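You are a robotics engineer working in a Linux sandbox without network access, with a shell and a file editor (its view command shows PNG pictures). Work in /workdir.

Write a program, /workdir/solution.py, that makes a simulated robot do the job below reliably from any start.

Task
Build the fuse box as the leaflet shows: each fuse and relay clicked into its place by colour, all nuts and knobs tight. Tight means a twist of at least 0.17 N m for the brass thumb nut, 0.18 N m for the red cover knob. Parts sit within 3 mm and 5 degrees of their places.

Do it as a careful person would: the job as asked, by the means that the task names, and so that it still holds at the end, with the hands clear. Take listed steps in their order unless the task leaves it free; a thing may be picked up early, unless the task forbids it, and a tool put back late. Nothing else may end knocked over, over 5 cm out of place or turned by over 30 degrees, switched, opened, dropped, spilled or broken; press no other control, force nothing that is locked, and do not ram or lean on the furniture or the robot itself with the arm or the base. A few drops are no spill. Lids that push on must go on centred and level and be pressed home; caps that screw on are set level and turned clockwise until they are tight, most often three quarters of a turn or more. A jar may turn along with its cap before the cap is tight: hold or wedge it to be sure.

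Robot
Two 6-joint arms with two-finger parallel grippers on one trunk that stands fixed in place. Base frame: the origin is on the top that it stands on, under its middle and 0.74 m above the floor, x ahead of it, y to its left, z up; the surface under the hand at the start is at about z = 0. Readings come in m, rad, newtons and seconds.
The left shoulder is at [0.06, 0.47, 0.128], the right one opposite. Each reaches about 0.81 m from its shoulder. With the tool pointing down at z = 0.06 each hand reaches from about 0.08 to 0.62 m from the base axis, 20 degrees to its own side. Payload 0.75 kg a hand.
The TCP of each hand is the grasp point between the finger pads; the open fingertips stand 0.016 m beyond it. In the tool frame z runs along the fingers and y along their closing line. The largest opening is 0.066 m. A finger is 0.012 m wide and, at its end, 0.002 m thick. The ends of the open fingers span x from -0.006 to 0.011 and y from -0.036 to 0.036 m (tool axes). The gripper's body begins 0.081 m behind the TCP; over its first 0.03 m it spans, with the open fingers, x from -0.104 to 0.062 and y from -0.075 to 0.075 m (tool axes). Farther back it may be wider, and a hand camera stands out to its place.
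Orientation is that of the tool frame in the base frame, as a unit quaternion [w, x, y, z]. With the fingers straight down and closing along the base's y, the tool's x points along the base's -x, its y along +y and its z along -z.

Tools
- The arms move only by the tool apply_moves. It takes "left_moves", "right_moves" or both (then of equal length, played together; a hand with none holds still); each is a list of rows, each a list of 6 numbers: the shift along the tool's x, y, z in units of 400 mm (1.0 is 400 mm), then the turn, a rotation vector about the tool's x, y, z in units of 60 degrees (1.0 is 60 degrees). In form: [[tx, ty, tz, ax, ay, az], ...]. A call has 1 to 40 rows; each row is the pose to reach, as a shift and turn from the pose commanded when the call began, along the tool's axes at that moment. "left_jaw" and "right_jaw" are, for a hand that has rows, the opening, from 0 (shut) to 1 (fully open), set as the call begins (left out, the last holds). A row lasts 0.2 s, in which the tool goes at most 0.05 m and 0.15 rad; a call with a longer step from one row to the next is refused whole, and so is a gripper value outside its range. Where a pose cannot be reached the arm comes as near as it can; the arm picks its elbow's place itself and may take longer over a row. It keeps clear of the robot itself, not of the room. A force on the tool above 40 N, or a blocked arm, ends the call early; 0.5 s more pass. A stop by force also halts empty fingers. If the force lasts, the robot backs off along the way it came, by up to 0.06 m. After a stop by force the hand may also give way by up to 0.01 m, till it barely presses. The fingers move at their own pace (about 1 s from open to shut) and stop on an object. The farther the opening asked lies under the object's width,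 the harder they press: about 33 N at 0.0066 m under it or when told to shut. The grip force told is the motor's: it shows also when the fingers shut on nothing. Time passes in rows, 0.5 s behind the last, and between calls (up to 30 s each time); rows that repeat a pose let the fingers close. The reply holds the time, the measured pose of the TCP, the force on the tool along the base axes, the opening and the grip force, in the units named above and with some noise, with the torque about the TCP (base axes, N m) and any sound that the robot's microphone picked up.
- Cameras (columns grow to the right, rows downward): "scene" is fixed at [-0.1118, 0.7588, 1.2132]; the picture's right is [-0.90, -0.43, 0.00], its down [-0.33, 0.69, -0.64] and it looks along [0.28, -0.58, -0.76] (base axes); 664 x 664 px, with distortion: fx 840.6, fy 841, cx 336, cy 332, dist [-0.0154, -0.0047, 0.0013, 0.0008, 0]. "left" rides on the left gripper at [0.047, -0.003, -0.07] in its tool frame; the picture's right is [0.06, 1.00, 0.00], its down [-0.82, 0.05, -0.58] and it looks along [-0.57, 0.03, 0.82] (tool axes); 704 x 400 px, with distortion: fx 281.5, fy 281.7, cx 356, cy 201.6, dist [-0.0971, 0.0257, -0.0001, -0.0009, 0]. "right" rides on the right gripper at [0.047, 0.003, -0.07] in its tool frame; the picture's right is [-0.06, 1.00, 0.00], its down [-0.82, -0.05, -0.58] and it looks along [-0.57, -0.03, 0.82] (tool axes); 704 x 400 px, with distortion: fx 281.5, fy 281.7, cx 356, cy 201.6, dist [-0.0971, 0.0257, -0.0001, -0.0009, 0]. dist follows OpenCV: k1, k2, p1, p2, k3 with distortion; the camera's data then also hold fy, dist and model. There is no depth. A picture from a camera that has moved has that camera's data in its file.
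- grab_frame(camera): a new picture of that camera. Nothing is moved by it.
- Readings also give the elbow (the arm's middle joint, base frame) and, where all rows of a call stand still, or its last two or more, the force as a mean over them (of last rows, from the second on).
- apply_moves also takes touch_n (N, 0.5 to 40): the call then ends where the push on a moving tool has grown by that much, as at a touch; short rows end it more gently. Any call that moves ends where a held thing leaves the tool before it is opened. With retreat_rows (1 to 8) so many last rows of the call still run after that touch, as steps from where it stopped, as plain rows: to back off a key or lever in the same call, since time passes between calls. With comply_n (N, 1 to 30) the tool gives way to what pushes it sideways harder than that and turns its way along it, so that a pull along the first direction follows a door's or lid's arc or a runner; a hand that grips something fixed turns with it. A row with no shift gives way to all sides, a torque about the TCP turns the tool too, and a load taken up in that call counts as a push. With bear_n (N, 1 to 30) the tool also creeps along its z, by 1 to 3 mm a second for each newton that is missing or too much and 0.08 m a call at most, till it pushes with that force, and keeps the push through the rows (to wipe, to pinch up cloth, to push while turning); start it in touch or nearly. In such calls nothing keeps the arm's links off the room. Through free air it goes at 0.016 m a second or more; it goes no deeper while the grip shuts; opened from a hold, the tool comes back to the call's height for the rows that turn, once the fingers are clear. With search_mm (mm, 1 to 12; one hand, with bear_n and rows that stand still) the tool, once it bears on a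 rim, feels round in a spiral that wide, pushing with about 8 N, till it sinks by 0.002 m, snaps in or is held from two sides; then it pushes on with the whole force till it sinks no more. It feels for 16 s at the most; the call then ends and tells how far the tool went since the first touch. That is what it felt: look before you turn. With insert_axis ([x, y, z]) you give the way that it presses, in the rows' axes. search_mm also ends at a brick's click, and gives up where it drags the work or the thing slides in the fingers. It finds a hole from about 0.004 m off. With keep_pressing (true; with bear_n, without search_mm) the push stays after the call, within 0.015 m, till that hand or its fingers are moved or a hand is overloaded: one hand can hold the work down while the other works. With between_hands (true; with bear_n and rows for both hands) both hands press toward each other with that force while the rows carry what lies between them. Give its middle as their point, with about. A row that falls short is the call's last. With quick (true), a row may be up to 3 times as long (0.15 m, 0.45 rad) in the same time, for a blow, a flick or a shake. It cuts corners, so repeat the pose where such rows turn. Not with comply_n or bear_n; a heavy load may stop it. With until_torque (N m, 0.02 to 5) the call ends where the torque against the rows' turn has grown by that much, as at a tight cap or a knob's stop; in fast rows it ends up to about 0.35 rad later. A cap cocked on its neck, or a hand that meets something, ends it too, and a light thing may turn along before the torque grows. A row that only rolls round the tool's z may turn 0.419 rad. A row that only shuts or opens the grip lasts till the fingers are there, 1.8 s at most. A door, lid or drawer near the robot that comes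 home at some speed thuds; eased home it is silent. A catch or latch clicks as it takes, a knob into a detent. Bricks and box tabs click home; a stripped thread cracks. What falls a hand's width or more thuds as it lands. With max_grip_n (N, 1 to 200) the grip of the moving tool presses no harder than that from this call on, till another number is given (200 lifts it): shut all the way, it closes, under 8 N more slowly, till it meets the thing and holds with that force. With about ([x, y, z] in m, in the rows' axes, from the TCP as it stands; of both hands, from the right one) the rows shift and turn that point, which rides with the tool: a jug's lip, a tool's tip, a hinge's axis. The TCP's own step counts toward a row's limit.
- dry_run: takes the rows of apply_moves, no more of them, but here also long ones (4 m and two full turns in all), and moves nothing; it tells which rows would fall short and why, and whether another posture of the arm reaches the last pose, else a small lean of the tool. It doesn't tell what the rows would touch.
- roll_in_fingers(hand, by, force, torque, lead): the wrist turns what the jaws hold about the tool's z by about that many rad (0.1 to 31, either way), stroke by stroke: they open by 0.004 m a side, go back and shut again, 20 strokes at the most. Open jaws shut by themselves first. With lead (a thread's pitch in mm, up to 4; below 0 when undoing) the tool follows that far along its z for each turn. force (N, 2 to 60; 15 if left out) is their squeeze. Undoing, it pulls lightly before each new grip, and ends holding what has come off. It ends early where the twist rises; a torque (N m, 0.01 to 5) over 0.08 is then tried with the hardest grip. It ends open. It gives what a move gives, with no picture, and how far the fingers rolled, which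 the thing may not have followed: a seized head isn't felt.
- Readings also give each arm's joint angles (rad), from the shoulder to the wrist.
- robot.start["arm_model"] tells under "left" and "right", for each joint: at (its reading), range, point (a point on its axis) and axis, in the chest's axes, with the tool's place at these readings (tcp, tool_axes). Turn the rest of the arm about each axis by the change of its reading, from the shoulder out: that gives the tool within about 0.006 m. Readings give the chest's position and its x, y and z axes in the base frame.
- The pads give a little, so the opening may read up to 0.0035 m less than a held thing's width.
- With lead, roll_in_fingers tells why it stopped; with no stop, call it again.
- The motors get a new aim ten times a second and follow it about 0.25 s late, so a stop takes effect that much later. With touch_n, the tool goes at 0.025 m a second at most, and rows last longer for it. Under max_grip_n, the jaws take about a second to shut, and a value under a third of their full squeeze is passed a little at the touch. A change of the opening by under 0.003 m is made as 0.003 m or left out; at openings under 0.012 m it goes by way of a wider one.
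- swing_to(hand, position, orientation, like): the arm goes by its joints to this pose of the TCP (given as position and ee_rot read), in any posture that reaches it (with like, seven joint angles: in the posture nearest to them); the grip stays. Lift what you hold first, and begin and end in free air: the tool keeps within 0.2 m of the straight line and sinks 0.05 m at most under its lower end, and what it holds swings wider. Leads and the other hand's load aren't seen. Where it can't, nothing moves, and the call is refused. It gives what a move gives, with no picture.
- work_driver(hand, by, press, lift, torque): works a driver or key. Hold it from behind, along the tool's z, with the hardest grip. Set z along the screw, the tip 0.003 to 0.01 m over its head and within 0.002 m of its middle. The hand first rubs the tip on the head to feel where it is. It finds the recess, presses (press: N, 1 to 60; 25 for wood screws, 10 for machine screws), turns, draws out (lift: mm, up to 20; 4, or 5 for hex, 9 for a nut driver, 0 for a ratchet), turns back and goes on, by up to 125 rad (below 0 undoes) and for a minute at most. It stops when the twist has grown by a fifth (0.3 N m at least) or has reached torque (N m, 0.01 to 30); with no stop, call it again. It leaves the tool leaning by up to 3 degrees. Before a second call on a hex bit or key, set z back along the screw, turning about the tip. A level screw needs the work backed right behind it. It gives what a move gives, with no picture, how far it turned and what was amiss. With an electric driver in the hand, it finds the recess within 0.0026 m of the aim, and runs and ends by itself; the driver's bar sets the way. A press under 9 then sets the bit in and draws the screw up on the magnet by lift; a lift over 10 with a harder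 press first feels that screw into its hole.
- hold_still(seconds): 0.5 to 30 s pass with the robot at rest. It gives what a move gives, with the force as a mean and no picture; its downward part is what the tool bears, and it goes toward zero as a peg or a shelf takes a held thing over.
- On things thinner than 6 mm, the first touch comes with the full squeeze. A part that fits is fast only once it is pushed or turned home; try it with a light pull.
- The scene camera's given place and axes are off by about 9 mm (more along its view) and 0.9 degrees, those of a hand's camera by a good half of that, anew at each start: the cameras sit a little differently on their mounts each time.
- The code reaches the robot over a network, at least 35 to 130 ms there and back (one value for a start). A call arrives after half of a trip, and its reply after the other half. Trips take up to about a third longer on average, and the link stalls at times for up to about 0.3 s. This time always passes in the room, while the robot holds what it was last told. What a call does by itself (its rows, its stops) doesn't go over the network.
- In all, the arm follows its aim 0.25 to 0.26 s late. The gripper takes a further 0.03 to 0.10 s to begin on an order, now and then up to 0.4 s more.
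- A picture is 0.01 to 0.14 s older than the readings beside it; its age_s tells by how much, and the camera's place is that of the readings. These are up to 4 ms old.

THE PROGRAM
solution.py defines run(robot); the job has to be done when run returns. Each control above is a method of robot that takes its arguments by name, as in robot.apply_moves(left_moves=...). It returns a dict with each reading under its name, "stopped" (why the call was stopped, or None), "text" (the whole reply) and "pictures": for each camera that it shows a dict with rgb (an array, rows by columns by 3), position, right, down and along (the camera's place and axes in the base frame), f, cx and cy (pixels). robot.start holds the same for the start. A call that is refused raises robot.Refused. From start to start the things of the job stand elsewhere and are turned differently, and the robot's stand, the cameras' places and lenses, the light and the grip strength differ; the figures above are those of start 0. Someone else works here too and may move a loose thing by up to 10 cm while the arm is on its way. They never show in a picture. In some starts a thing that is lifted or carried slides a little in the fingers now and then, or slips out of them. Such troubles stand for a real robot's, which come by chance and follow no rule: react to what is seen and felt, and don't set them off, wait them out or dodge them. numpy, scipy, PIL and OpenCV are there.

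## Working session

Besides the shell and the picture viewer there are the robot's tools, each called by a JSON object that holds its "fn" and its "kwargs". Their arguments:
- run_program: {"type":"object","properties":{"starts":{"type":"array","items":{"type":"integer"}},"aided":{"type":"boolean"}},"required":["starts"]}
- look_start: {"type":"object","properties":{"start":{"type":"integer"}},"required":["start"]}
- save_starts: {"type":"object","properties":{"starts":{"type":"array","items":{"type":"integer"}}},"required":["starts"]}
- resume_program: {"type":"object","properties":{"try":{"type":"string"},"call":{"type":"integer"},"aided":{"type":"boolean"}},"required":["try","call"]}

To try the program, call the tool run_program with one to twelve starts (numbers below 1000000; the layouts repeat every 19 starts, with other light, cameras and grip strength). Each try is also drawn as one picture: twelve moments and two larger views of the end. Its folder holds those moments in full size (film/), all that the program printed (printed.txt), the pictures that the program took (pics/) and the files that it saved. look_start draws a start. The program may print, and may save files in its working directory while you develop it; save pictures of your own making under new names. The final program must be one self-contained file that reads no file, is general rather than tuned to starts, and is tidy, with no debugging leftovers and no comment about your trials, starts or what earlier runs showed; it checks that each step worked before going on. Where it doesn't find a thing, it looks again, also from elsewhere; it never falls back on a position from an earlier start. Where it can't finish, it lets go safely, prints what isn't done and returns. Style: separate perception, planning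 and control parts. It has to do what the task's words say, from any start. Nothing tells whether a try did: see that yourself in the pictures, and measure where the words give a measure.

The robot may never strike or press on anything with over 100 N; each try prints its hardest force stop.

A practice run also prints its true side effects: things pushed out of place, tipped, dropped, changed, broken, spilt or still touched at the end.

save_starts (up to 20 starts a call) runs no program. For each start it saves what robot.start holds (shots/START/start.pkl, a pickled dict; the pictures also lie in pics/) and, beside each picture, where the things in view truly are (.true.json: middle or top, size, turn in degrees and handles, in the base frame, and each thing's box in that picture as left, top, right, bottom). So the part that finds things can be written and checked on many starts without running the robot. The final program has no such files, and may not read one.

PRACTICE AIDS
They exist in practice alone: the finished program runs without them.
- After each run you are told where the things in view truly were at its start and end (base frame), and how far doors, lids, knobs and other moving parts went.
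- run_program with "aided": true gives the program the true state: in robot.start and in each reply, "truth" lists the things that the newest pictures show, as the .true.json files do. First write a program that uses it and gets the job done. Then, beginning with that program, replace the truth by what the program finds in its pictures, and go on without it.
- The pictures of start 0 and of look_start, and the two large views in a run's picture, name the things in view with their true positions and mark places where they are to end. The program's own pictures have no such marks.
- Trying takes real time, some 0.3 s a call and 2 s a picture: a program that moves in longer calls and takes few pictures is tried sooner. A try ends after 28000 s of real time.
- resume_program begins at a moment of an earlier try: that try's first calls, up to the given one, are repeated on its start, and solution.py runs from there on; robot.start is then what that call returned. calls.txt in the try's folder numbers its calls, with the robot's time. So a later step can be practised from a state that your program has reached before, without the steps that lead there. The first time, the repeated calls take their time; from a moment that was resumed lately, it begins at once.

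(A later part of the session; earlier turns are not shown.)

```bash
cd /workdir; cat src/g_planning.py
```

```text
# ======================================================================================
# Planning
# ======================================================================================

LEANS = -np.arange(0, 41, 4) * DEG
STEEPEST = 52 * DEG  # lean of a hand that lays a part down
EASY_REACH = 0.35  # from the shoulder
WELL_BENT = 0.95  # rad; a straighter elbow makes the arm less exact


@dataclass(eq=False)
class Part:
    """One part of the kit, and what has become of it."""
    kind: Kind
    pose: np.ndarray  # where it last lay
    seat: np.ndarray = None  # its pose in the box's frame, once it is there
    astray: bool = False  # it has to be searched for
    missed: bool = False  # the fingers have just shut beside it
    passed: bool = False  # one arm has laid it down for the other
    fast: bool = False  # it has clicked in or is tight
    draws: list = field(default_factory=list)  # the directions in which it has been slid


@dataclass
class Bench:
    """What is known of the work place."""
    fixtures: dict = field(default_factory=dict)
    parts: list = field(default_factory=list)

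    @property
    def box(self):
        return self.fixtures["box"]

    @property
    def rack(self):
        return self.fixtures["rack"]

    @property
    def tray(self):
        return self.fixtures["tray"]

    def pose_of(self, part):
        return part.pose if part.seat is None else self.box @ part.seat

    def loose(self, kind):
        return [part for part in self.parts if part.kind is kind and part.seat is None]

    def next_of(self, kind):
        """A loose part of a kind; one that has not been seen yet is to be searched for."""
        if not self.loose(kind):
            self.parts.append(Part(kind, self.tray, astray=True))
        return self.loose(kind)[0]

    def floor_at(self, point):
        """The height of the table or of the large thing under a point."""
        bodies = [FIXTURES[name][0].moved(levelled(pose, 0))
                  for name, pose in self.fixtures.items()]
        bodies += [Solid(levelled(cover.pose, 0), LID_SIZE) for cover in self.loose(COVER)]
        return max((body.size[2] for body in bodies if body.distance([np.r_[point[:2], MM]]) < 0),
                   default=0.0)

    def solids(self, without=None):
        fixed = [solid.moved(pose) for name, pose in self.fixtures.items()
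                 for solid in FIXTURES[name]]
        parts = [solid for part in self.parts if part is not without
                 for solid in solids_of(part.kind, self.pose_of(part))]
        return TRUNK + PEDESTALS + fixed + parts


def plausibility(kind, pose, solids):
    """1 for a part that rests flat; less if it floats, is sunk in, leans or balances."""
    gaps = [min(points[:, 2].min(), clearance(points, solids))
            for points in map(Solid.points, solids_of(kind, pose))]
    if kind.round:
        slant = abs(wrapped(tilt_of(pose), np.pi / 2))
    else:
        slant = np.arccos(min(1, abs(pose[2, :3]).max()))
    doubts = [0.6 * ramp(max(min(gaps), -gaps[0]), 2.5 * MM, 12 * MM),
              0.25 * ramp(-min(gaps), 3 * MM, 6 * MM),
              0.15 * ramp(slant, 2 * DEG, 6 * DEG),
              0.5 * ramp(-points_of(kind, pose)[:, 2].min(), 5 * MM, 9 * MM),
              0.25 * (kind in FUSES.values() and pose[2, 2] < -0.9)]
    return np.prod(1 - np.array(doubts))


def leeway(arm, points):
    """How far points that ride with a hand stay from the robot itself and from the leaflet."""
    from_foot = np.linalg.norm(points - arm.chain.shoulder * [1, 1, 0], axis=1).min() - FOOT_ZONE
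    return min(from_foot, clearance(points, arm.shunned) - 10 * MM)


def reaches(arm, hand, ease=0.0, opening=WIDEST / 2, room=0.0):
    return leeway(arm, carry(hand, gripper_points(opening))) > room and arm.chain.ease(hand) > ease


def skyline(points, solids, margin):
    """The height of whatever stands under each point or within a margin of it."""
    tops = np.zeros(len(points))
    for solid in solids:
        heights = solid.points()[:, 2]
        near = solid.distance(points * [1, 1, 0] + heights.mean() * Z) < margin
        tops[near] = np.maximum(tops[near], heights.max())
    return tops


def raised(arm, poses, load, solids, margin=10 * MM):
    """Every other pose of a way, lifted so that the load's points pass over everything."""
    sweep = np.vstack([carry(pose, load) for pose in poses])
    tops = skyline(sweep, [solid for solid in solids if solid is not POLE], margin)
    if apart(poses[0], poses[-1]) > 0.08:
        tops = np.maximum(tops, COVER.height)
    rises = (tops + margin - sweep[:, 2]).reshape(len(poses), -1).max(1)
    lowest = np.array([pose[2, 3] for pose in poses])
    heights = np.maximum(lowest, maximum_filter1d(lowest + rises, 5))
    heights = np.minimum(np.maximum.accumulate(heights), np.maximum.accumulate(heights[::-1])[::-1])
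    waypoints = []
    for pose, rise in list(zip(poses, heights - lowest))[::2]:
        while rise > 0 and arm.chain.ease(shift(z=rise) @ pose) < -0.03:
            rise = max(0, rise - 5 * MM)
        waypoints.append(shift(z=rise) @ pose)
    return waypoints


def route(arm, goal, load, solids, berth=0.0):
    """Waypoints up, across and down: straight if it can be, else arched round the robot.

    Where it can, the tool stays a berth away from the middle of the arm's pedestal.
    """
    chain, last = arm.chain, arm.chain.solve(goal)
    if last is None:
        raise OutOfReach("it is out of the arm's reach")
    shares = np.linspace(0, 1, 2 * int(max(steps_for(arm.pose, goal, 0.032, 0.12),
                                           abs(chain.swivel(arm.pose, goal)) / 0.2)) + 3)
    straight = [chain.between(arm.pose, goal, share) for share in shares]
    arched = [chain.truly(arm.joints + (last - arm.joints) * share)[0] for share in shares]
    choices = []
    for bulge, blend in product(np.arange(0, 0.11, 0.02), (0, 0.5, 1)):
        poses = [shift(x=bulge * min(1, 4 * share, 4 - 4 * share)) @ between(first, second, blend)
                 for share, first, second in zip(shares, straight, arched)]
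        way = raised(arm, poses, load, solids)
        lack = -min((min(leeway(arm, carry(pose, load)) - 8 * MM, 0.1 * (chain.ease(pose) + 0.03))
                     for pose in way[1:-1]), default=0)
        closeness = np.mean([max(0, berth - apart(pose, frame(chain.shoulder))) for pose in way])
        detour = 0.1 * bulge + blend * MM
        choices.append((max(lack, 0) + 0.8 * closeness + detour, way + [goal]))
        if min(cost for cost, _ in choices) <= detour:
            break
    return min(choices, key=lambda choice: choice[0])[1]


def viewpoint(arm, point, heading, distance, lean=0.0):
    """A pose within reach from which the camera sees the point between the fingertips."""
    camera, sight = origin(arm.mount), unit(FINGERTIP - origin(arm.mount)) * distance
    outwards = wrapped(arm.chain.bearing(point) - heading)
    options = (0, 0), (0, 10), (0, 20), (0.25, 0), (0.5, 20), (1, 20), (1, 35), (1, 50)
    for farther, swivel, (share, flatter) in product((1, 1.5), (0, 1, -1, 2, -2), options):
        hand = hand_pose((0, 0, 0), heading + swivel + share * outwards, lean - flatter * DEG)
        hand = frame(point - carry(hand, camera + farther * sight)) @ hand
        if reaches(arm, hand, opening=WIDEST):
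            return hand
    raise Setback("it is too far away to be seen")


def search_spots(last, obstacles):
    """Places to look at for a part, from where it was last outwards."""
    ring = last + np.vstack([np.zeros(3), 0.1 * spokes(5)])
    near = np.clip(ring, [0.05, -0.62, 0], [0.45, 0.6, 0])
    table = table_grid((0.02, 0.55), (-0.64, 0.65), 0.16)
    far = [spot for spot in table if np.linalg.norm(near - spot, axis=1).min() > 0.06
           and clearance([spot + 0.01 * Z], obstacles) > 0]
    return [*near, *sorted(far, key=lambda spot: np.linalg.norm(spot - last))]


def tip_for(kind):
    return ROLL_TIP if kind.shape == "nut" else FINGERTIP


def grip_on(kind, pose, heading, lean=0.0):
    """The hand's pose with its fingertips on a part."""
    hand = hand_pose((0, 0, 0), heading, lean)
    if not kind.round:
        hand = frame(axes=(pose @ inverse(levelled(pose)) @ hand)[:3, :3])
    tips = carry(pose, (kind.height - kind.grip_depth) * Z)
    low_corner = min(-lean / (12 * DEG), 1) * 3 * MM * X * (kind is WASHER)
    return frame(tips - carry(hand, tip_for(kind) + low_corner)) @ hand


def grips_on(arm, kind, pose, heading, lean, ease=0.0):
    """The grips from which the arm can lift a part; a round one can be taken at any heading."""
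    if kind.round:
        headings = heading + np.arange(0, 360, 15) * DEG
    else:
        headings = [yaw_of(alike(pose, heading))]
    lift = shift(z=POST_SIZE[2] + 15 * MM - pose[2, 3])
    grips = (grip_on(kind, pose, way, lean) for way in headings)
    return (grip for grip in grips if reaches(arm, grip, ease) and reaches(arm, lift @ grip))


def bend_to_take(arm, part, heading, lean=0.0):
    """How far the elbow is bent when the arm takes a part so; 0 if it cannot."""
    grip = next(grips_on(arm, part.kind, part.pose, heading, lean, 0.05), None)
    return 0.0 if grip is None else arm.chain.solve(grip)[2]


def nearest_first(arms, part):
    """The arms by their distance from a part; fuses and relays are rather the right arm's."""
    point = origin(part.pose) - 0.08 * Y * (part.kind.shape == "block")
    return sorted(arms, key=lambda arm: np.linalg.norm(point - arm.chain.shoulder))


def easiest_take(arms, part):
    """Arm, heading and lean for taking a part wherever it lies, as upright as can be."""
    arms, swivels = nearest_first(arms, part), [0] if part.kind.round else [0, np.pi]
    for least, lean, arm, swivel in product((WELL_BENT, 0), LEANS, arms, swivels):
        heading = arm.chain.bearing(origin(part.pose)) + swivel
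        if bend_to_take(arm, part, heading, lean) > least:
            return arm, heading, lean
    raise OutOfReach(f"the {part.kind.name} is out of reach")


def room_for(grip, opening, solids):
    return clearance(carry(shift(z=2 * MM) @ grip, gripper_points(opening)), solids)


def roomiest_grip(arm, part, heading, lean, solids):
    """The grip on a part that leaves the fingers most room, and the opening to come with."""
    choices = []
    for grip, play in product(grips_on(arm, part.kind, part.pose, heading, lean), mm(10, 7, 4.5)):
        opening = part.kind.size[1] + play
        room = min(room_for(grip, opening, solids), 2 * MM) + play / 5
        choices.append((room / MM - 0.3 * abs(wrapped(heading_of(grip) - heading)), grip, opening))
    if not choices:
        raise OutOfReach(f"the {part.kind.name} is out of reach")
    return max(choices, key=lambda choice: choice[0])[1:]


@dataclass
class Way:
    """Which arm mounts a part, how it leans, and the part's pose in the box's frame."""
    arm: Arm
    lean: float
    seat: np.ndarray
    direct: bool  # the arm can take the part so from where it lies


def best_way(arms, step, part, box):
    """The way with least lean and stretch, and without a change of hands if it can be."""
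    choices = []
    handy = step.kind.shape not in ("block", "cover") and not part.passed  # worth passing on
    for arm, (rank, facing) in product(arms, enumerate(step.facings)):
        seat = level(*step.seat, facing * DEG)
        heading, mounted = yaw_of(box @ seat), Part(step.kind, box @ seat)
        stretch = np.linalg.norm(origin(mounted.pose) - arm.chain.shoulder)
        wound = abs(wrapped(heading - arm.chain.bearing(origin(mounted.pose))))
        for lean in LEANS[:1] if step.kind.round else LEANS:
            grip = grip_on(step.kind, mounted.pose, heading, lean)
            mounting = reaches(arm, grip, 0.05) and bend_to_take(arm, mounted, heading, lean)
            if not mounting:
                continue
            taking = bend_to_take(arm, part, heading, lean)
            direct = taking > (WELL_BENT if handy else 0)
            straightness = max(0, WELL_BENT - min(mounting, taking if direct else mounting))
            cost = (10 * (stretch - lean + straightness) + 0.2 * rank + (wound > 2.4)
                    + (0 if direct else 1 if handy else 100))
            choices.append((cost, Way(arm, lean, seat, direct)))
            if direct and not straightness:
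                break
    if not choices:
        raise Setback("neither arm reaches its place")
    return min(choices, key=lambda choice: choice[0])[1]


def stands(part):
    """Whether a part is upright enough to be taken and mounted as it is."""
    return part.kind is COVER or is_upright(part.pose, (6 if part.kind.round else 20) * DEG)


def slant_of(hold):
    """The hand's lean at which a held part is upright."""
    return wrapped(-np.pi - np.arctan2(hold[0, 2], hold[2, 2]))


def slant_between(grip, pose):
    """How far a part is from upright in the fingers when it is gripped so."""
    return np.arccos(np.clip(-grip[:3, 2] @ pose[:3, 2], -1, 1))


def righting(kind, slant):
    """For a part held at a slant: the quarter turns from upright at which it can be laid down,
    the hand's lean that lays it flat, and a lesser one from which it still tips that way."""
    slacks = {"nut": (25, 10, 25), "block": (0, 25, 25)}.get(kind.shape, (25, 25, 25))
    for quarters, slack in enumerate(np.array(slacks) * DEG):
        lean = slant - np.sign(slant) * quarters * np.pi / 2
        if abs(lean) - slack < STEEPEST:
            return quarters, lean, np.sign(lean) * max(min(abs(lean), 15 * DEG), abs(lean) - slack)


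def side_grips(part):
    """Grips across a part that lies any way up, each with the part's width there."""
    kind, pose = part.kind, part.pose
    if not kind.round:
        ways = [(side * pose[:3, axis], kind.size[axis]) for axis in (1, 0) for side in (1, -1)]
    else:
        sideways = unit(np.cross(Z, pose[:3, 2] + 1e-6))
        ways = [(carry(turn(pose[:3, 2], angle * DEG), sideways), kind.size[1])
                for angle in range(0, 360, 30)]
    floor = solids_of(kind, pose)[0].points()[:, 2].min()
    heights = [*np.maximum(kind.height - mm(6, 2.5), kind.height / 2)] + [-MM] * (kind is MAIN_FUSE)
    for (way, width), lean, height in product(ways, np.arange(-40, 41, 10) * DEG, heights):
        if abs(way[2]) < 0.72 and (height > 0 or pose[2, 2] < -0.7):
            down = unit(way * way[2] - Z)
            hand = frame(axes=np.column_stack([np.cross(way, down), way, down])) @ turn(Y, lean)
            hand = frame(carry(pose, height * Z) - carry(hand, PINCH)) @ hand
            yield shift(z=max(0, floor + MM - carry(hand, FINGER_END)[:, 2].min())) @ hand, width


def righting_grip(arms, part, solids):
    """Arm, grip and opening for taking a fallen part so that it can be laid down more upright."""
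    choices = []
    solids = solids + solids_of(part.kind, part.pose)[1:]
    for (grip, width), play in product(side_grips(part), mm(10, 5)):
        points = carry(shift(z=MM) @ grip, gripper_points(width + play))
        room = min(clearance(points, solids), points[30:, 2].min() - 4 * MM, 2 * MM) + play / 5
        slant = slant_between(grip, part.pose)
        quarters, _, lean = righting(part.kind, slant)
        effort = slant if turns_in_fingers(part.kind, slant, width) else 4 * quarters + lean ** 2
        crosswise = width != part.kind.size[1]
        on_strap = part.kind is MAIN_FUSE and quarters and not crosswise  # it would not stand so
        cost = effort + tilt_of(grip) ** 2 + crosswise + 9 * on_strap - room / MM
        choices.append((cost, grip, width + play))
    for _, grip, opening in sorted(choices, key=lambda choice: choice[0]):
        for arm in nearest_first(arms, part):
            if works_at(arm, grip, opening):
                return arm, grip, opening
    raise OutOfReach(f"the {part.kind.name} is out of reach")


def works_at(arm, hand, opening):
    """Whether the arm can grip or let go at this pose, and rise from it."""
    return (reaches(arm, hand, 0.05, opening, 6 * MM)
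            and reaches(arm, shift(z=0.09 - hand[2, 3]) @ hand)
            and arm.chain.solve(hand)[2] > 0.7 * WELL_BENT)


def has_room(arm, hand, opening, solids):
    body = gripper_points(opening)
    points, is_upper = carry(hand, body), body[:, 2] < -0.02
    return (clearance(points, solids) > MM and clearance(points[is_upper], solids) > 7 * MM
            and works_at(arm, hand, opening))


def way_out(arm, part, solids):
    """The shift that gets a part to where it has more room; rather one that is not yet tried."""
    body = solids_of(part.kind, part.pose)[0].points()
    points = points_of(part.kind, part.pose) * [1, 1, 0] + (body[:, 2].min() + 4 * MM) * Z
    walls = [solid for solid in solids if solid.points()[:, 2].max() > points[0, 2]]

    def merit(way):
        rubbing = min(0, *(clearance(points + share * way, walls)
                           for share in (0.15, 0.3, 0.5, 0.75, 1)))
        room = min(clearance(points + way, walls), leeway(arm, points + way) - 0.04, 0.02)
        stretch = abs(np.linalg.norm(body.mean(0) + way - arm.chain.shoulder) - EASY_REACH)
        tried = sum(ramp(unit(way) @ draw, 0.7, 1) for draw in part.draws)
        return 4 * rubbing + room - 0.1 * (np.linalg.norm(way) + stretch) - 0.008 * tried

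    def frees(way):
        with suppress(OutOfReach):
            _, grip, opening = righting_grip([arm], Part(part.kind, frame(way) @ part.pose), solids)
            return room_for(grip, opening, solids) > MM
        return False

    ways = np.vstack([length * spokes(24) for length in (0.02, 0.04, 0.07)])
    ways = sorted(ways, key=merit, reverse=True)
    return next(filter(frees, ways[:20]), ways[0])


def drawing_hand(arm, part, way, solids):
    """The hand's pose with its fingertips on a part's top, from which it can slide it that way."""
    body = solids_of(part.kind, part.pose)[0].points()
    top = np.r_[body.mean(0)[:2], body[:, 2].max()]
    rim = unit(way) * ((body - top) @ unit(way)).max()
    choices = []
    for share, lean, heading in product((0, 0.6), (0, 0.4, -0.4), np.arange(0, 360, 30) * DEG):
        hand = hand_pose((0, 0, 0), heading + len(part.draws), lean)
        low_corner = FINGERTIP - np.sign(lean) * 4.5 * MM * X
        hand = frame(top + share * rim - carry(hand, low_corner)) @ hand
        room = min(room_for(shift(z=5 * MM) @ hand, 8 * MM, solids),
                   leeway(arm, carry(hand, gripper_points(8 * MM))), 8 * MM)
        choices.append((room / MM - 3 * share - abs(lean), hand))
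    for least, (_, hand) in product((0.1, 0), sorted(choices, key=lambda choice: -choice[0])):
        if reaches(arm, hand, least, 8 * MM) and reaches(arm, frame(way) @ hand, opening=8 * MM):
            return hand
    raise Setback(f"the {part.kind.name} cannot be got at")


def free_spots(arms, solids):
    """Spots on the bare table; first those with most room that suit all these arms."""
    spots = table_grid((0.1, 0.41), (-0.64, 0.4), 0.01) + 3 * MM * Z
    room = np.min([solid.distance(spots) - min(solid.size[2], 0.1) * 0.7
                   for solid in solids + arms[0].shunned], 0)
    stretch = np.max([abs(np.linalg.norm((spots - arm.chain.shoulder)[:, :2], axis=1) - EASY_REACH)
                      for arm in arms], 0)
    costs = 0.3 * stretch - np.minimum(room, 0.05) + (stretch > 0.22) + (room < 10 * MM)
    while costs.min() < 0.5:
        spot = spots[costs.argmin()]
        costs[np.linalg.norm(spots - spot, axis=1) < 0.025] = 1
        yield spot * [1, 1, 0]


def turns_in_fingers(kind, slant, width):
    """Whether a part held so is to be turned upright in the hand; a fuse would not stand."""
    return kind in FUSES.values() and abs(slant) < 105 * DEG and width > 2 * kind.size[0]


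def straightening(arm, hold, rack, solids):
    """Hand poses that turn a fuse upright in the fingers by pushing its blades against a wall
    of the rack, and the fuse's pose at the end."""
    slant, pinch, choices = slant_of(hold), carry(inverse(hold), PINCH), []
    tip = np.clip(slant, -55 * DEG, 55 * DEG)
    for quarter in range(4):
        depth, length = np.roll(RACK_SIZE[:2], quarter) / 2
        for along in np.arange(-length + 0.02, length - 0.015, 0.025):
            wall = rack @ turn(Z, quarter * np.pi / 2) @ shift(-depth, along, 7 * MM)
            hands = []
            for share, push in zip((1, 1, 0.75, 0.5, 0.25, 0), mm(-6, 0, 1, 1.5, 1.5, 1.5)):
                blade_ends = wall @ shift(push) @ turn(Z, np.pi * (slant < 0))
                fuse = blade_ends @ turn(Y, -tip * share) @ shift(z=BLADES)
                hand = hand_pose((0, 0, 0), heading_of(fuse), (slant - tip) * share)
                hands.append(frame(carry(fuse, pinch) - carry(hand, PINCH)) @ hand)
            room = clearance([carry(wall, -0.04 * X)], solids)
            choices.append((arm.chain.ease(hands[0]) + 50 * room, hands, fuse))
    for _, hands, fuse in sorted(choices, key=lambda choice: -choice[0]):
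        if all(has_room(arm, hand, arm.opening, solids) for hand in hands):
            return hands, fuse
    raise Setback("there is no room to turn it upright")


def lowered(hand, kind, hold, spot):
    """The hand's pose, shifted so that its part is at a spot and just down on the table."""
    lowest = min(points_of(kind, hand @ hold)[:, 2].min(), carry(hand, FINGER_END)[:, 2].min())
    return frame(spot - np.r_[carry(hand @ hold, kind.middle)[:2], lowest]) @ hand


def resting_place(arm, arms, kind, hold, solids):
    """The hand's pose for laying its part down as upright as can be."""
    quarters, exact, lean = righting(kind, slant_of(hold))
    passed_on = arm is arms[0] if kind.shape == "block" else not quarters and abs(lean) < 25 * DEG
    takers = arms if passed_on else [arm]

    def leads_on(laid, heading):
        """Whether the part, once it lies so, can be taken for what comes next."""
        if not quarters:
            return all(bend_to_take(taker, laid, way) for taker in takers
                       for way in {heading, heading + np.pi * (kind.shape == "block")})
        with suppress(OutOfReach):
            _, grip, _ = righting_grip(takers, laid, solids)
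            slant = slant_between(grip, laid.pose) + DEG
            return kind in FUSES.values() or righting(kind, slant)[0] < quarters
        return False

    swivels, roomy = np.array([0, -30, 30, -60, 60]) * DEG, []
    for about, spot, swivel in product((0, np.pi), free_spots(takers, solids), swivels):
        heading = heading_of(arm.pose) + about + swivel
        hand = lowered(hand_pose(spot, heading, lean), kind, hold, spot)
        laid = Part(kind, lowered(hand_pose(spot, heading, exact), kind, hold, spot) @ hold)
        if has_room(arm, hand, arm.opening + 9 * MM, solids):
            if leads_on(laid, heading):
                return hand
            roomy.append(hand)
    if not roomy:
        raise Setback("there is no room to lay it down")
    return roomy[0]


def next_probe(misses):
    """Where a hole most likely is, from the aim, when it was not at these offsets."""
    spots = np.array(list(product(*[np.arange(-12, 13) * 0.2 * MM] * 2, [0.0])))
    odds = np.exp(-np.linalg.norm(spots * [1, 1.3, 1], axis=1) / (0.7 * MM))
    for miss in misses:
        odds *= 1 - 0.9 * np.exp(-(np.linalg.norm((spots - miss)[:, :2], axis=1) / (0.8 * MM)) ** 4)
    return spots[odds.argmax()]


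def hang_ups(step):
    """Poses, from its seat, of a part that is caught on the tip of a stud or post."""
    poses = [shift(z=step.entry), shift(z=step.entry / 2)]
    if step.kind.span:
        holes = shift(z=LID_SIZE[2] if step.kind is COVER else STRAP_FOOT)
        tip = step.entry / 2 / step.kind.span
        poses += [poses[1] @ holes @ turn(Y, side * tip) @ inverse(holes) for side in (-1, 1)]
    return poses


def stroke_range(arm):
    """Between which angles the wrist can roll from where it is, clear of the trunk."""
    points, ends = gripper_points(WIDEST), []
    for sense, limit in zip((-1, 1), arm.chain.limits[5]):
        by = 0.0
        while sense * (limit - arm.rolled - by) > 0.2 and clearance(
                carry(arm.pose @ turn(Z, by + 0.1 * sense), points), arm.shunned) > 10 * MM:
            by += 0.1 * sense
        ends.append(by)
    return ends
```

```bash
cd /workdir; cat src/e_arm.py src/f_control.py
```

```text
# ======================================================================================
# Control: the arm's model
# ======================================================================================


class Chain:
    """An arm's kinematics, and how its true pose departs from what the motors read."""

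    ERROR_SPREAD = np.r_[[0.05] * 6, [0.02] * 4, 0.3 * MM, 0.15 * MM, 0.4 * MM, [0.004] * 3]
    LAG_SPREAD = np.array([1.5, 5, 2, 2, 2, 2]) / 1000
    STIFFNESS = np.array([100, 300, 350, 60, 100, 10])  # N m / rad

    def __init__(self, description, chest):
        self.used = [index for index, axis in enumerate(description["axis"]) if np.any(axis)]
        self.rest = np.array(description["at"])[self.used]
        self.limits = np.array(description["range"])[self.used]
        self.usable = self.limits + np.outer([0.1, 0.1, 0.35, 1.7, 0.05, 0.1], [1, -1])
        self.usable[4, 0] = 0.3  # the wrist must not pass through straight
        self.pivots = carry(chest, np.array(description["point"])[self.used])
        self.axes = unit(np.array(description["axis"])[self.used] @ chest[:3, :3].T)
        tool_axes = Rotation.from_matrix(np.transpose(description["tool_axes"])).as_matrix()
        self.tool = chest @ frame(description["tcp"], tool_axes)
        self.shoulder = self.pivots[1]
        self.sense = np.sign(self.axes[0, 2])  # the left arm's turning joints count backwards
        self.errors = np.zeros(len(self.ERROR_SPREAD))  # joint zeros, flex, tool
        self.extra_lag = np.zeros((2, 6))  # sag and friction, as learnt from small moves

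    def forward(self, joints):
        """The tool's pose as it would be read, and its Jacobian."""
        pose, axes, pivots = np.eye(4), [], []
        for axis, pivot, angle in zip(self.axes, self.pivots, joints - self.rest):
            axes.append(pose[:3, :3] @ axis)
            pivots.append(pose[:3, :3] @ pivot + pose[:3, 3])
            rotation = cv2.Rodrigues(axis * angle)[0]
            pose = pose @ frame(pivot - rotation @ pivot, rotation)
        pose = pose @ self.tool
        return pose, np.hstack([np.cross(axes, origin(pose) - pivots), axes]).T

    def truly(self, joints, errors=None):
        """The tool's true pose, and its Jacobian."""
        errors = self.errors if errors is None else errors
        levers = self.forward(joints)[1][2]
        pose, jacobian = self.forward(joints + errors[:6] + np.r_[0, errors[6:10], 0] * levers)
        return pose @ twist(errors[10:]), jacobian

    def refined(self, joints, read_pose):
        """The coarse joint readings, sharpened by the reading of the tool's pose."""
        pose, jacobian = self.forward(joints)
        weights = np.repeat([5.0, 0.8], 3)
        rows = np.vstack([jacobian * weights[:, None], np.eye(6)])
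        misses = np.r_[gap(pose, read_pose) * weights, np.zeros(6)]
        return joints + np.linalg.lstsq(rows, misses, rcond=None)[0]

    def bearing(self, position):
        return np.arctan2(position[1] - self.shoulder[1], position[0] - self.shoulder[0])

    def wound_heading(self, hand):
        """The hand's heading, counted without passing the wrist's end stop."""
        bearing = self.bearing(origin(hand))
        return bearing + wrapped(heading_of(hand) - bearing)

    def swivel(self, start, goal):
        return self.wound_heading(goal) - self.wound_heading(start)

    def between(self, start, goal, share):
        """A pose on the straight way, turning the way round that the wrist can."""
        swivel = self.swivel(start, goal)
        pose = between(start, frame(origin(goal), (turn(Z, -swivel) @ goal)[:3, :3]), share)
        return frame(origin(pose), (turn(Z, swivel * share) @ pose)[:3, :3])

    def solve(self, goal, joints=None):
        """Joint readings that put the tool truly at the goal, or None."""
        if joints is None:
            bearing = self.bearing(origin(goal))
            roll = bearing - self.wound_heading(goal)
            joints = [self.sense * bearing, 0.1, 1.6, 0, 1.4, self.sense * roll]
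        joints = np.array(joints, float)
        for _ in range(30):
            pose, jacobian = self.truly(joints)
            miss = gap(pose, goal)
            if abs(miss).max() < 2e-5:
                return joints
            step = np.linalg.solve(jacobian.T @ jacobian + 1e-6 * np.eye(6), jacobian.T @ miss)
            joints += step * min(1, 0.4 / abs(step).max())
        return None

    def ease(self, goal):
        """How far the joints stay from their ends and the elbow from straight; < 0 out of reach."""
        joints = self.solve(goal)
        if joints is None:
            return -1.0
        return float(np.minimum(joints - self.usable[:, 0], self.usable[:, 1] - joints).min())

    def lag(self, joints):
        """By how much each joint sags under the arm's weight, and trails from friction."""
        levers = -self.forward(joints)[1][2]
        upper, fore, hand = levers[1] - levers[2], levers[2] - levers[4], levers[4]
        sag = [0, 47 * upper + 36 * fore + 8 * hand - 1, 29 * fore + 7 * hand,
               51 * levers[3], 25 * hand, 0]
        friction = [2.5, 6 + 32 * max(upper, 0), 5.5, 3, 3.5, 2.6]
        return np.array([sag, friction]) / 1000 + self.extra_lag

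    def learn(self, asked, made):
        """Adapts the lag to how far the joints went in free air."""
        short = np.clip(asked - made, -0.004, 0.004) * (asked != 0)
        self.extra_lag += 0.15 * np.array([-short, short * np.sign(asked)])
        self.extra_lag = np.clip(self.extra_lag, [[-1], [-0.4]] * self.LAG_SPREAD, self.LAG_SPREAD)

    def strain(self, joints, force):
        """How far beyond their readings the joints must aim for the tool to exert a force."""
        return self.forward(joints)[1][:3].T @ force / self.STIFFNESS


@dataclass
class Sighting:
    """A level thing on the table, as a hand's camera saw it."""
    chain: Chain
    joints: np.ndarray
    thing: str
    in_tool: np.ndarray
    covariance: np.ndarray


def calibrate(sightings):
    """Sets the chains' errors so that all sightings agree; gives the things' poses."""
    chains = list(dict.fromkeys(sighting.chain for sighting in sightings))
    rough = {s.thing: s.chain.truly(s.joints)[0] @ s.in_tool for s in sightings}
    whiteners = [np.linalg.inv(np.linalg.cholesky(s.covariance)) for s in sightings]

    def unpack(values):
        errors, places = np.split(values, [len(chains) * len(Chain.ERROR_SPREAD)])
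        poses = [level(x, y, 0, yaw) for x, y, yaw in places.reshape(-1, 3)]
        return dict(zip(chains, errors.reshape(len(chains), -1))), dict(zip(rough, poses))

    def misses(values):
        errors, poses = unpack(values)
        rows = [error / Chain.ERROR_SPREAD for error in errors.values()]
        for s, whitener in zip(sightings, whiteners):
            seen = s.chain.truly(s.joints, errors[s.chain])[0] @ s.in_tool
            rows.append(whitener @ untwist(inverse(seen) @ poses[s.thing]))
        return np.concatenate(rows)

    start = np.concatenate([chain.errors for chain in chains]
                           + [[*origin(pose)[:2], yaw_of(pose)] for pose in rough.values()])
    result = least_squares(misses, start, x_scale="jac", max_nfev=4)
    result = least_squares(misses, result.x, x_scale="jac", loss="soft_l1", f_scale=2, max_nfev=4)
    errors, poses = unpack(result.x)
    for chain, error in errors.items():
        chain.errors = error
    calibrate.last = result.fun  #DEV
    return poses


# ======================================================================================
# Control: moves, pushes and grips
# ======================================================================================

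ROW_UNITS = np.repeat([0.4, 60 * DEG], 3)
ROW_LIMITS = 0.049, 0.147
ROW_TIME = 0.2
ROWS_PER_CALL = 40
FULL_SQUEEZE, LIGHT_SQUEEZE, SLACK_SQUEEZE = 200, 15, 9  # N


class Setback(Exception):
    """A step did not go as planned."""


class OutOfReach(Setback):
    """The hand cannot get to where it is needed."""


def reading_of(reply, side):
    w, x, y, z = reply[side + "_ee_rot"]
    return frame(reply[side + "_position"], Rotation.from_quat([x, y, z, w]).as_matrix())


def steps_for(start, goal, length, angle):
    difference = gap(start, goal)
    return max(np.linalg.norm(difference[:3]) / length, np.linalg.norm(difference[3:]) / angle)


def even_shares(count):
    """The ends of so many equal steps from 0 to 1."""
    return np.arange(1, count + 1) / max(count, 1)


class Arm:
    """Moves one arm in true coordinates and takes pictures with its camera."""

    def __init__(self, robot, side):
        start = robot.start
        chest = frame(start["chest position"], np.transpose(start["chest axes"]))
        self.robot, self.side = robot, side
        self.chain = Chain(start["arm_model"][side], chest)
        self.shunned = TRUNK + [FAR_SIDE]  # what is too tall to pass over
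        self.clicks = 0
        self.read(start)
        self.commanded = self.reading
        self.mount = inverse(self.reading) @ View(start["pictures"][side]).pose

    def read(self, reply):
        self.reply = reply  #DEV
        self.reading = reading_of(reply, self.side)
        angles = np.array(reply[self.side + "_joint angles"])[self.chain.used]
        self.joints = self.chain.refined(angles, self.reading)
        self.opening = reply[self.side + "_width"]
        self.clicks += any(sound in str(reply.get("heard")) for sound in ("snap", "click"))

    @property
    def pose(self):
        return self.chain.truly(self.joints)[0]

    @property
    def rolled(self):
        return self.chain.sense * self.joints[5]

    def look(self):
        view = View(self.robot.grab_frame(camera=self.side)["pictures"][self.side])
        view.joints, view.opening = self.joints, self.opening
        self.orient(view)
        keep(self, view)  #DEV
        return view

    def orient(self, view):
        """Sets a picture's pose by the present calibration."""
        view.hand = self.chain.truly(view.joints)[0]
        view.pose = view.hand @ self.mount
        hide_fingers(view)

    def swing(self, joints):
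        """Goes to these joint readings through free air; the commanded pose is known after it."""
        aim = self.chain.forward(joints - self.chain.lag(joints)[0])[0]
        x, y, z, w = Rotation.from_matrix(aim[:3, :3]).as_quat().tolist()
        posture = np.zeros(7)
        posture[self.chain.used] = joints
        self.read(self.robot.swing_to(hand=self.side, position=origin(aim).tolist(),
                                      orientation=[w, x, y, z], like=posture.tolist()))
        self.commanded = aim

    def steady(self):
        """Commands the pose where the arm rests; stops and long series of calls blur it."""
        with suppress(self.robot.Refused):
            self.swing(self.joints)

    def play(self, rows, opening=None, **options):
        """One call with shifts and turns from the commanded pose; gives why it stopped, if so."""
        options[self.side + "_moves"] = (np.array(rows) / ROW_UNITS).tolist()
        if opening is not None:
            options[self.side + "_jaw"] = float(np.clip(opening / WIDEST, 0, 1))
        reply = self.robot.apply_moves(**options)
        self.read(reply)
        self.commanded = self.commanded @ twist(rows[-1])
        fell_short = "out of reach" in reply["text"]
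        if reply["stopped"] or fell_short:
            self.commanded = self.reading
            self.steady()
        if fell_short:
            note('   SHORT', reply['text'].split('arm can:')[1][:110].split('\n')[0], self.joints)  #DEV
            raise OutOfReach("the arm fell short")
        return reply["stopped"]

    def send(self, aims, opening=None):
        """Commands these poses one after another, in as many rows and calls as it takes."""
        rows = [self.commanded]
        for aim in aims:
            start, count = rows[-1], int(steps_for(rows[-1], aim, *ROW_LIMITS)) + 1
            rows += [between(start, aim, share) for share in even_shares(count)]
        for first in range(1, len(rows), ROWS_PER_CALL):
            stop = self.play([untwist(inverse(self.commanded) @ row)
                              for row in rows[first:first + ROWS_PER_CALL]], opening)
            if stop:
                raise Setback(stop)

    def track(self, goals, speed):
        """Joint readings along straight lines through the goals, easing off at the end."""
        poses = [self.pose]
        for goal in goals:
            start = poses[-1]
            count = int(max(steps_for(start, goal, speed * ROW_TIME, 0.13),
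                            abs(self.chain.swivel(start, goal)) / 0.13) + 0.999)
            poses += [self.chain.between(start, goal, share) for share in even_shares(count)]
        poses = poses[:-1] or poses
        poses += [between(poses[-1], goals[-1], share) for share in (0.6, 0.9, 1)]
        path = [self.joints]
        for pose in poses[1:]:
            path.append(self.chain.solve(pose, path[-1]))
            if path[-1] is None:
                raise OutOfReach("it is out of the arm's reach")
        return path

    def move(self, *goals, speed=0.18, opening=None, push=0.0):
        """Follows straight lines, aiming ahead of sag and friction; ends pushing down so hard."""
        path, aims, sense = self.track(goals, speed), [], np.zeros(6)
        for index, joints in enumerate(path[1:]):
            sag, friction = self.chain.lag(joints)
            sense = np.clip(sense + (joints - path[index]) / 0.0008, -1, 1)
            aims.append(joints - sag + friction * sense)
        if push:
            strain = self.chain.strain(joints, -push * Z)
            strain += friction * np.clip(strain / 0.002, -1, 1)
            aims += [joints - sag + strain * share for share in (0.5, 0.7, 0.85, 1, 1)]
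        else:
            aims += [aims[-1], aims[-1], joints - sag]
        self.send([self.chain.forward(aim)[0] for aim in aims], opening)
        moved(self, path, sense, goals[-1], push)  #DEV

    def nudge(self, change):
        """Turns some joints a little while friction holds the others."""
        sag, friction = self.chain.lag(self.joints)
        before = self.joints  #DEV
        rest = self.joints + change - sag
        aims = [rest + friction * np.sign(change)] * 3 + [rest]
        self.send([self.chain.forward(aim)[0] for aim in aims])
        nudged(self, before, change)  #DEV

    def slopes(self, point):
        """How a point that rides with the tool moves and swivels with each joint."""
        pose, jacobian = self.chain.truly(self.joints)
        by_turning = np.cross(jacobian[3:].T, pose[:3, :3] @ point).T
        return np.vstack([jacobian[:3] + by_turning, jacobian[5]])

    def settle(self, goal, point, within, height_within=0.8 * MM):
        """Brings a point that rides with the tool exactly to where it is at the goal."""
        self.steady()
        if steps_for(self.pose, goal, 5 * MM, 1.3 * DEG) > 1:
            self.move(goal, speed=0.05)
        for _ in range(8):
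            miss = np.r_[carry(goal, point) - carry(self.pose, point), gap(self.pose, goal)[5]]
            slopes = self.slopes(point)
            used = [0 if abs(unit(slopes[:3, 0]) @ miss[:3]) > 1.3 * MM else 3, 1, 4, 5]
            wanted = np.linalg.solve(slopes[:, used], miss)
            levers = np.r_[np.linalg.norm(slopes[:3, used[:3]], axis=0), 0.07]
            needed = abs(wanted) * levers > [within, height_within, within, within]
            if not needed.any():
                break
            change, before = np.zeros(6), self.joints
            change[used] = wanted * needed
            self.nudge(change)
            if abs(self.joints - before)[2] > 0.006:  # the elbow was to stay
                note('    runaway', (self.joints - before) * 1000)  #DEV
                self.steady()
            else:
                self.chain.learn(change, self.joints - before)
        note('    settled', _, (carry(self.pose, point) - carry(goal, point)) * 1000, self.chain.extra_lag.ravel() * 1000)  #DEV

    def lower(self, point, by):
        """Lowers a riding point by the shoulder alone; gives how far it sank."""
        before = carry(self.pose, point)[2]
        self.nudge(-np.eye(6)[1] * by / self.slopes(point)[2, 1])
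        return before - carry(self.pose, point)[2]

    def dip(self, goal, point, below, within, above=3.5 * MM):
        """Lowers a riding point exactly through its place at the goal."""
        slope = self.slopes(point)[:3, 1]
        self.settle(frame(slope / slope[2] * above) @ goal, point, within, 0.4 * above)
        self.lower(point, (carry(self.pose, point) - carry(goal, point))[2] + below)

    def sink(self, point, height):
        """Lowers a riding point in gentle steps; tells whether it got down to the height."""
        for _ in range(5):
            if carry(self.pose, point)[2] < height or self.lower(point, 3.5 * MM) < MM:
                break
        return carry(self.pose, point)[2] < height

    def roll(self, angle, speed, **options):
        """Turns the wrist alone; gives how far it went and whether a twist stopped it."""
        count, before = min(int(abs(angle) / speed / ROW_TIME) + 1, ROWS_PER_CALL), self.rolled
        stop = self.play(np.outer(angle * even_shares(count), np.eye(6)[5]), **options)
        return self.rolled - before, "torque" in str(stop)

    def open_to(self, opening):
        self.send([self.commanded] * 2, opening)

    def shut(self, squeeze=FULL_SQUEEZE):
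        self.play(np.zeros((2, 6)), 0, max_grip_n=squeeze)

    def holds(self, kind):
        return abs(self.opening + MM - kind.size[:2]).min() < 3.5 * MM
```

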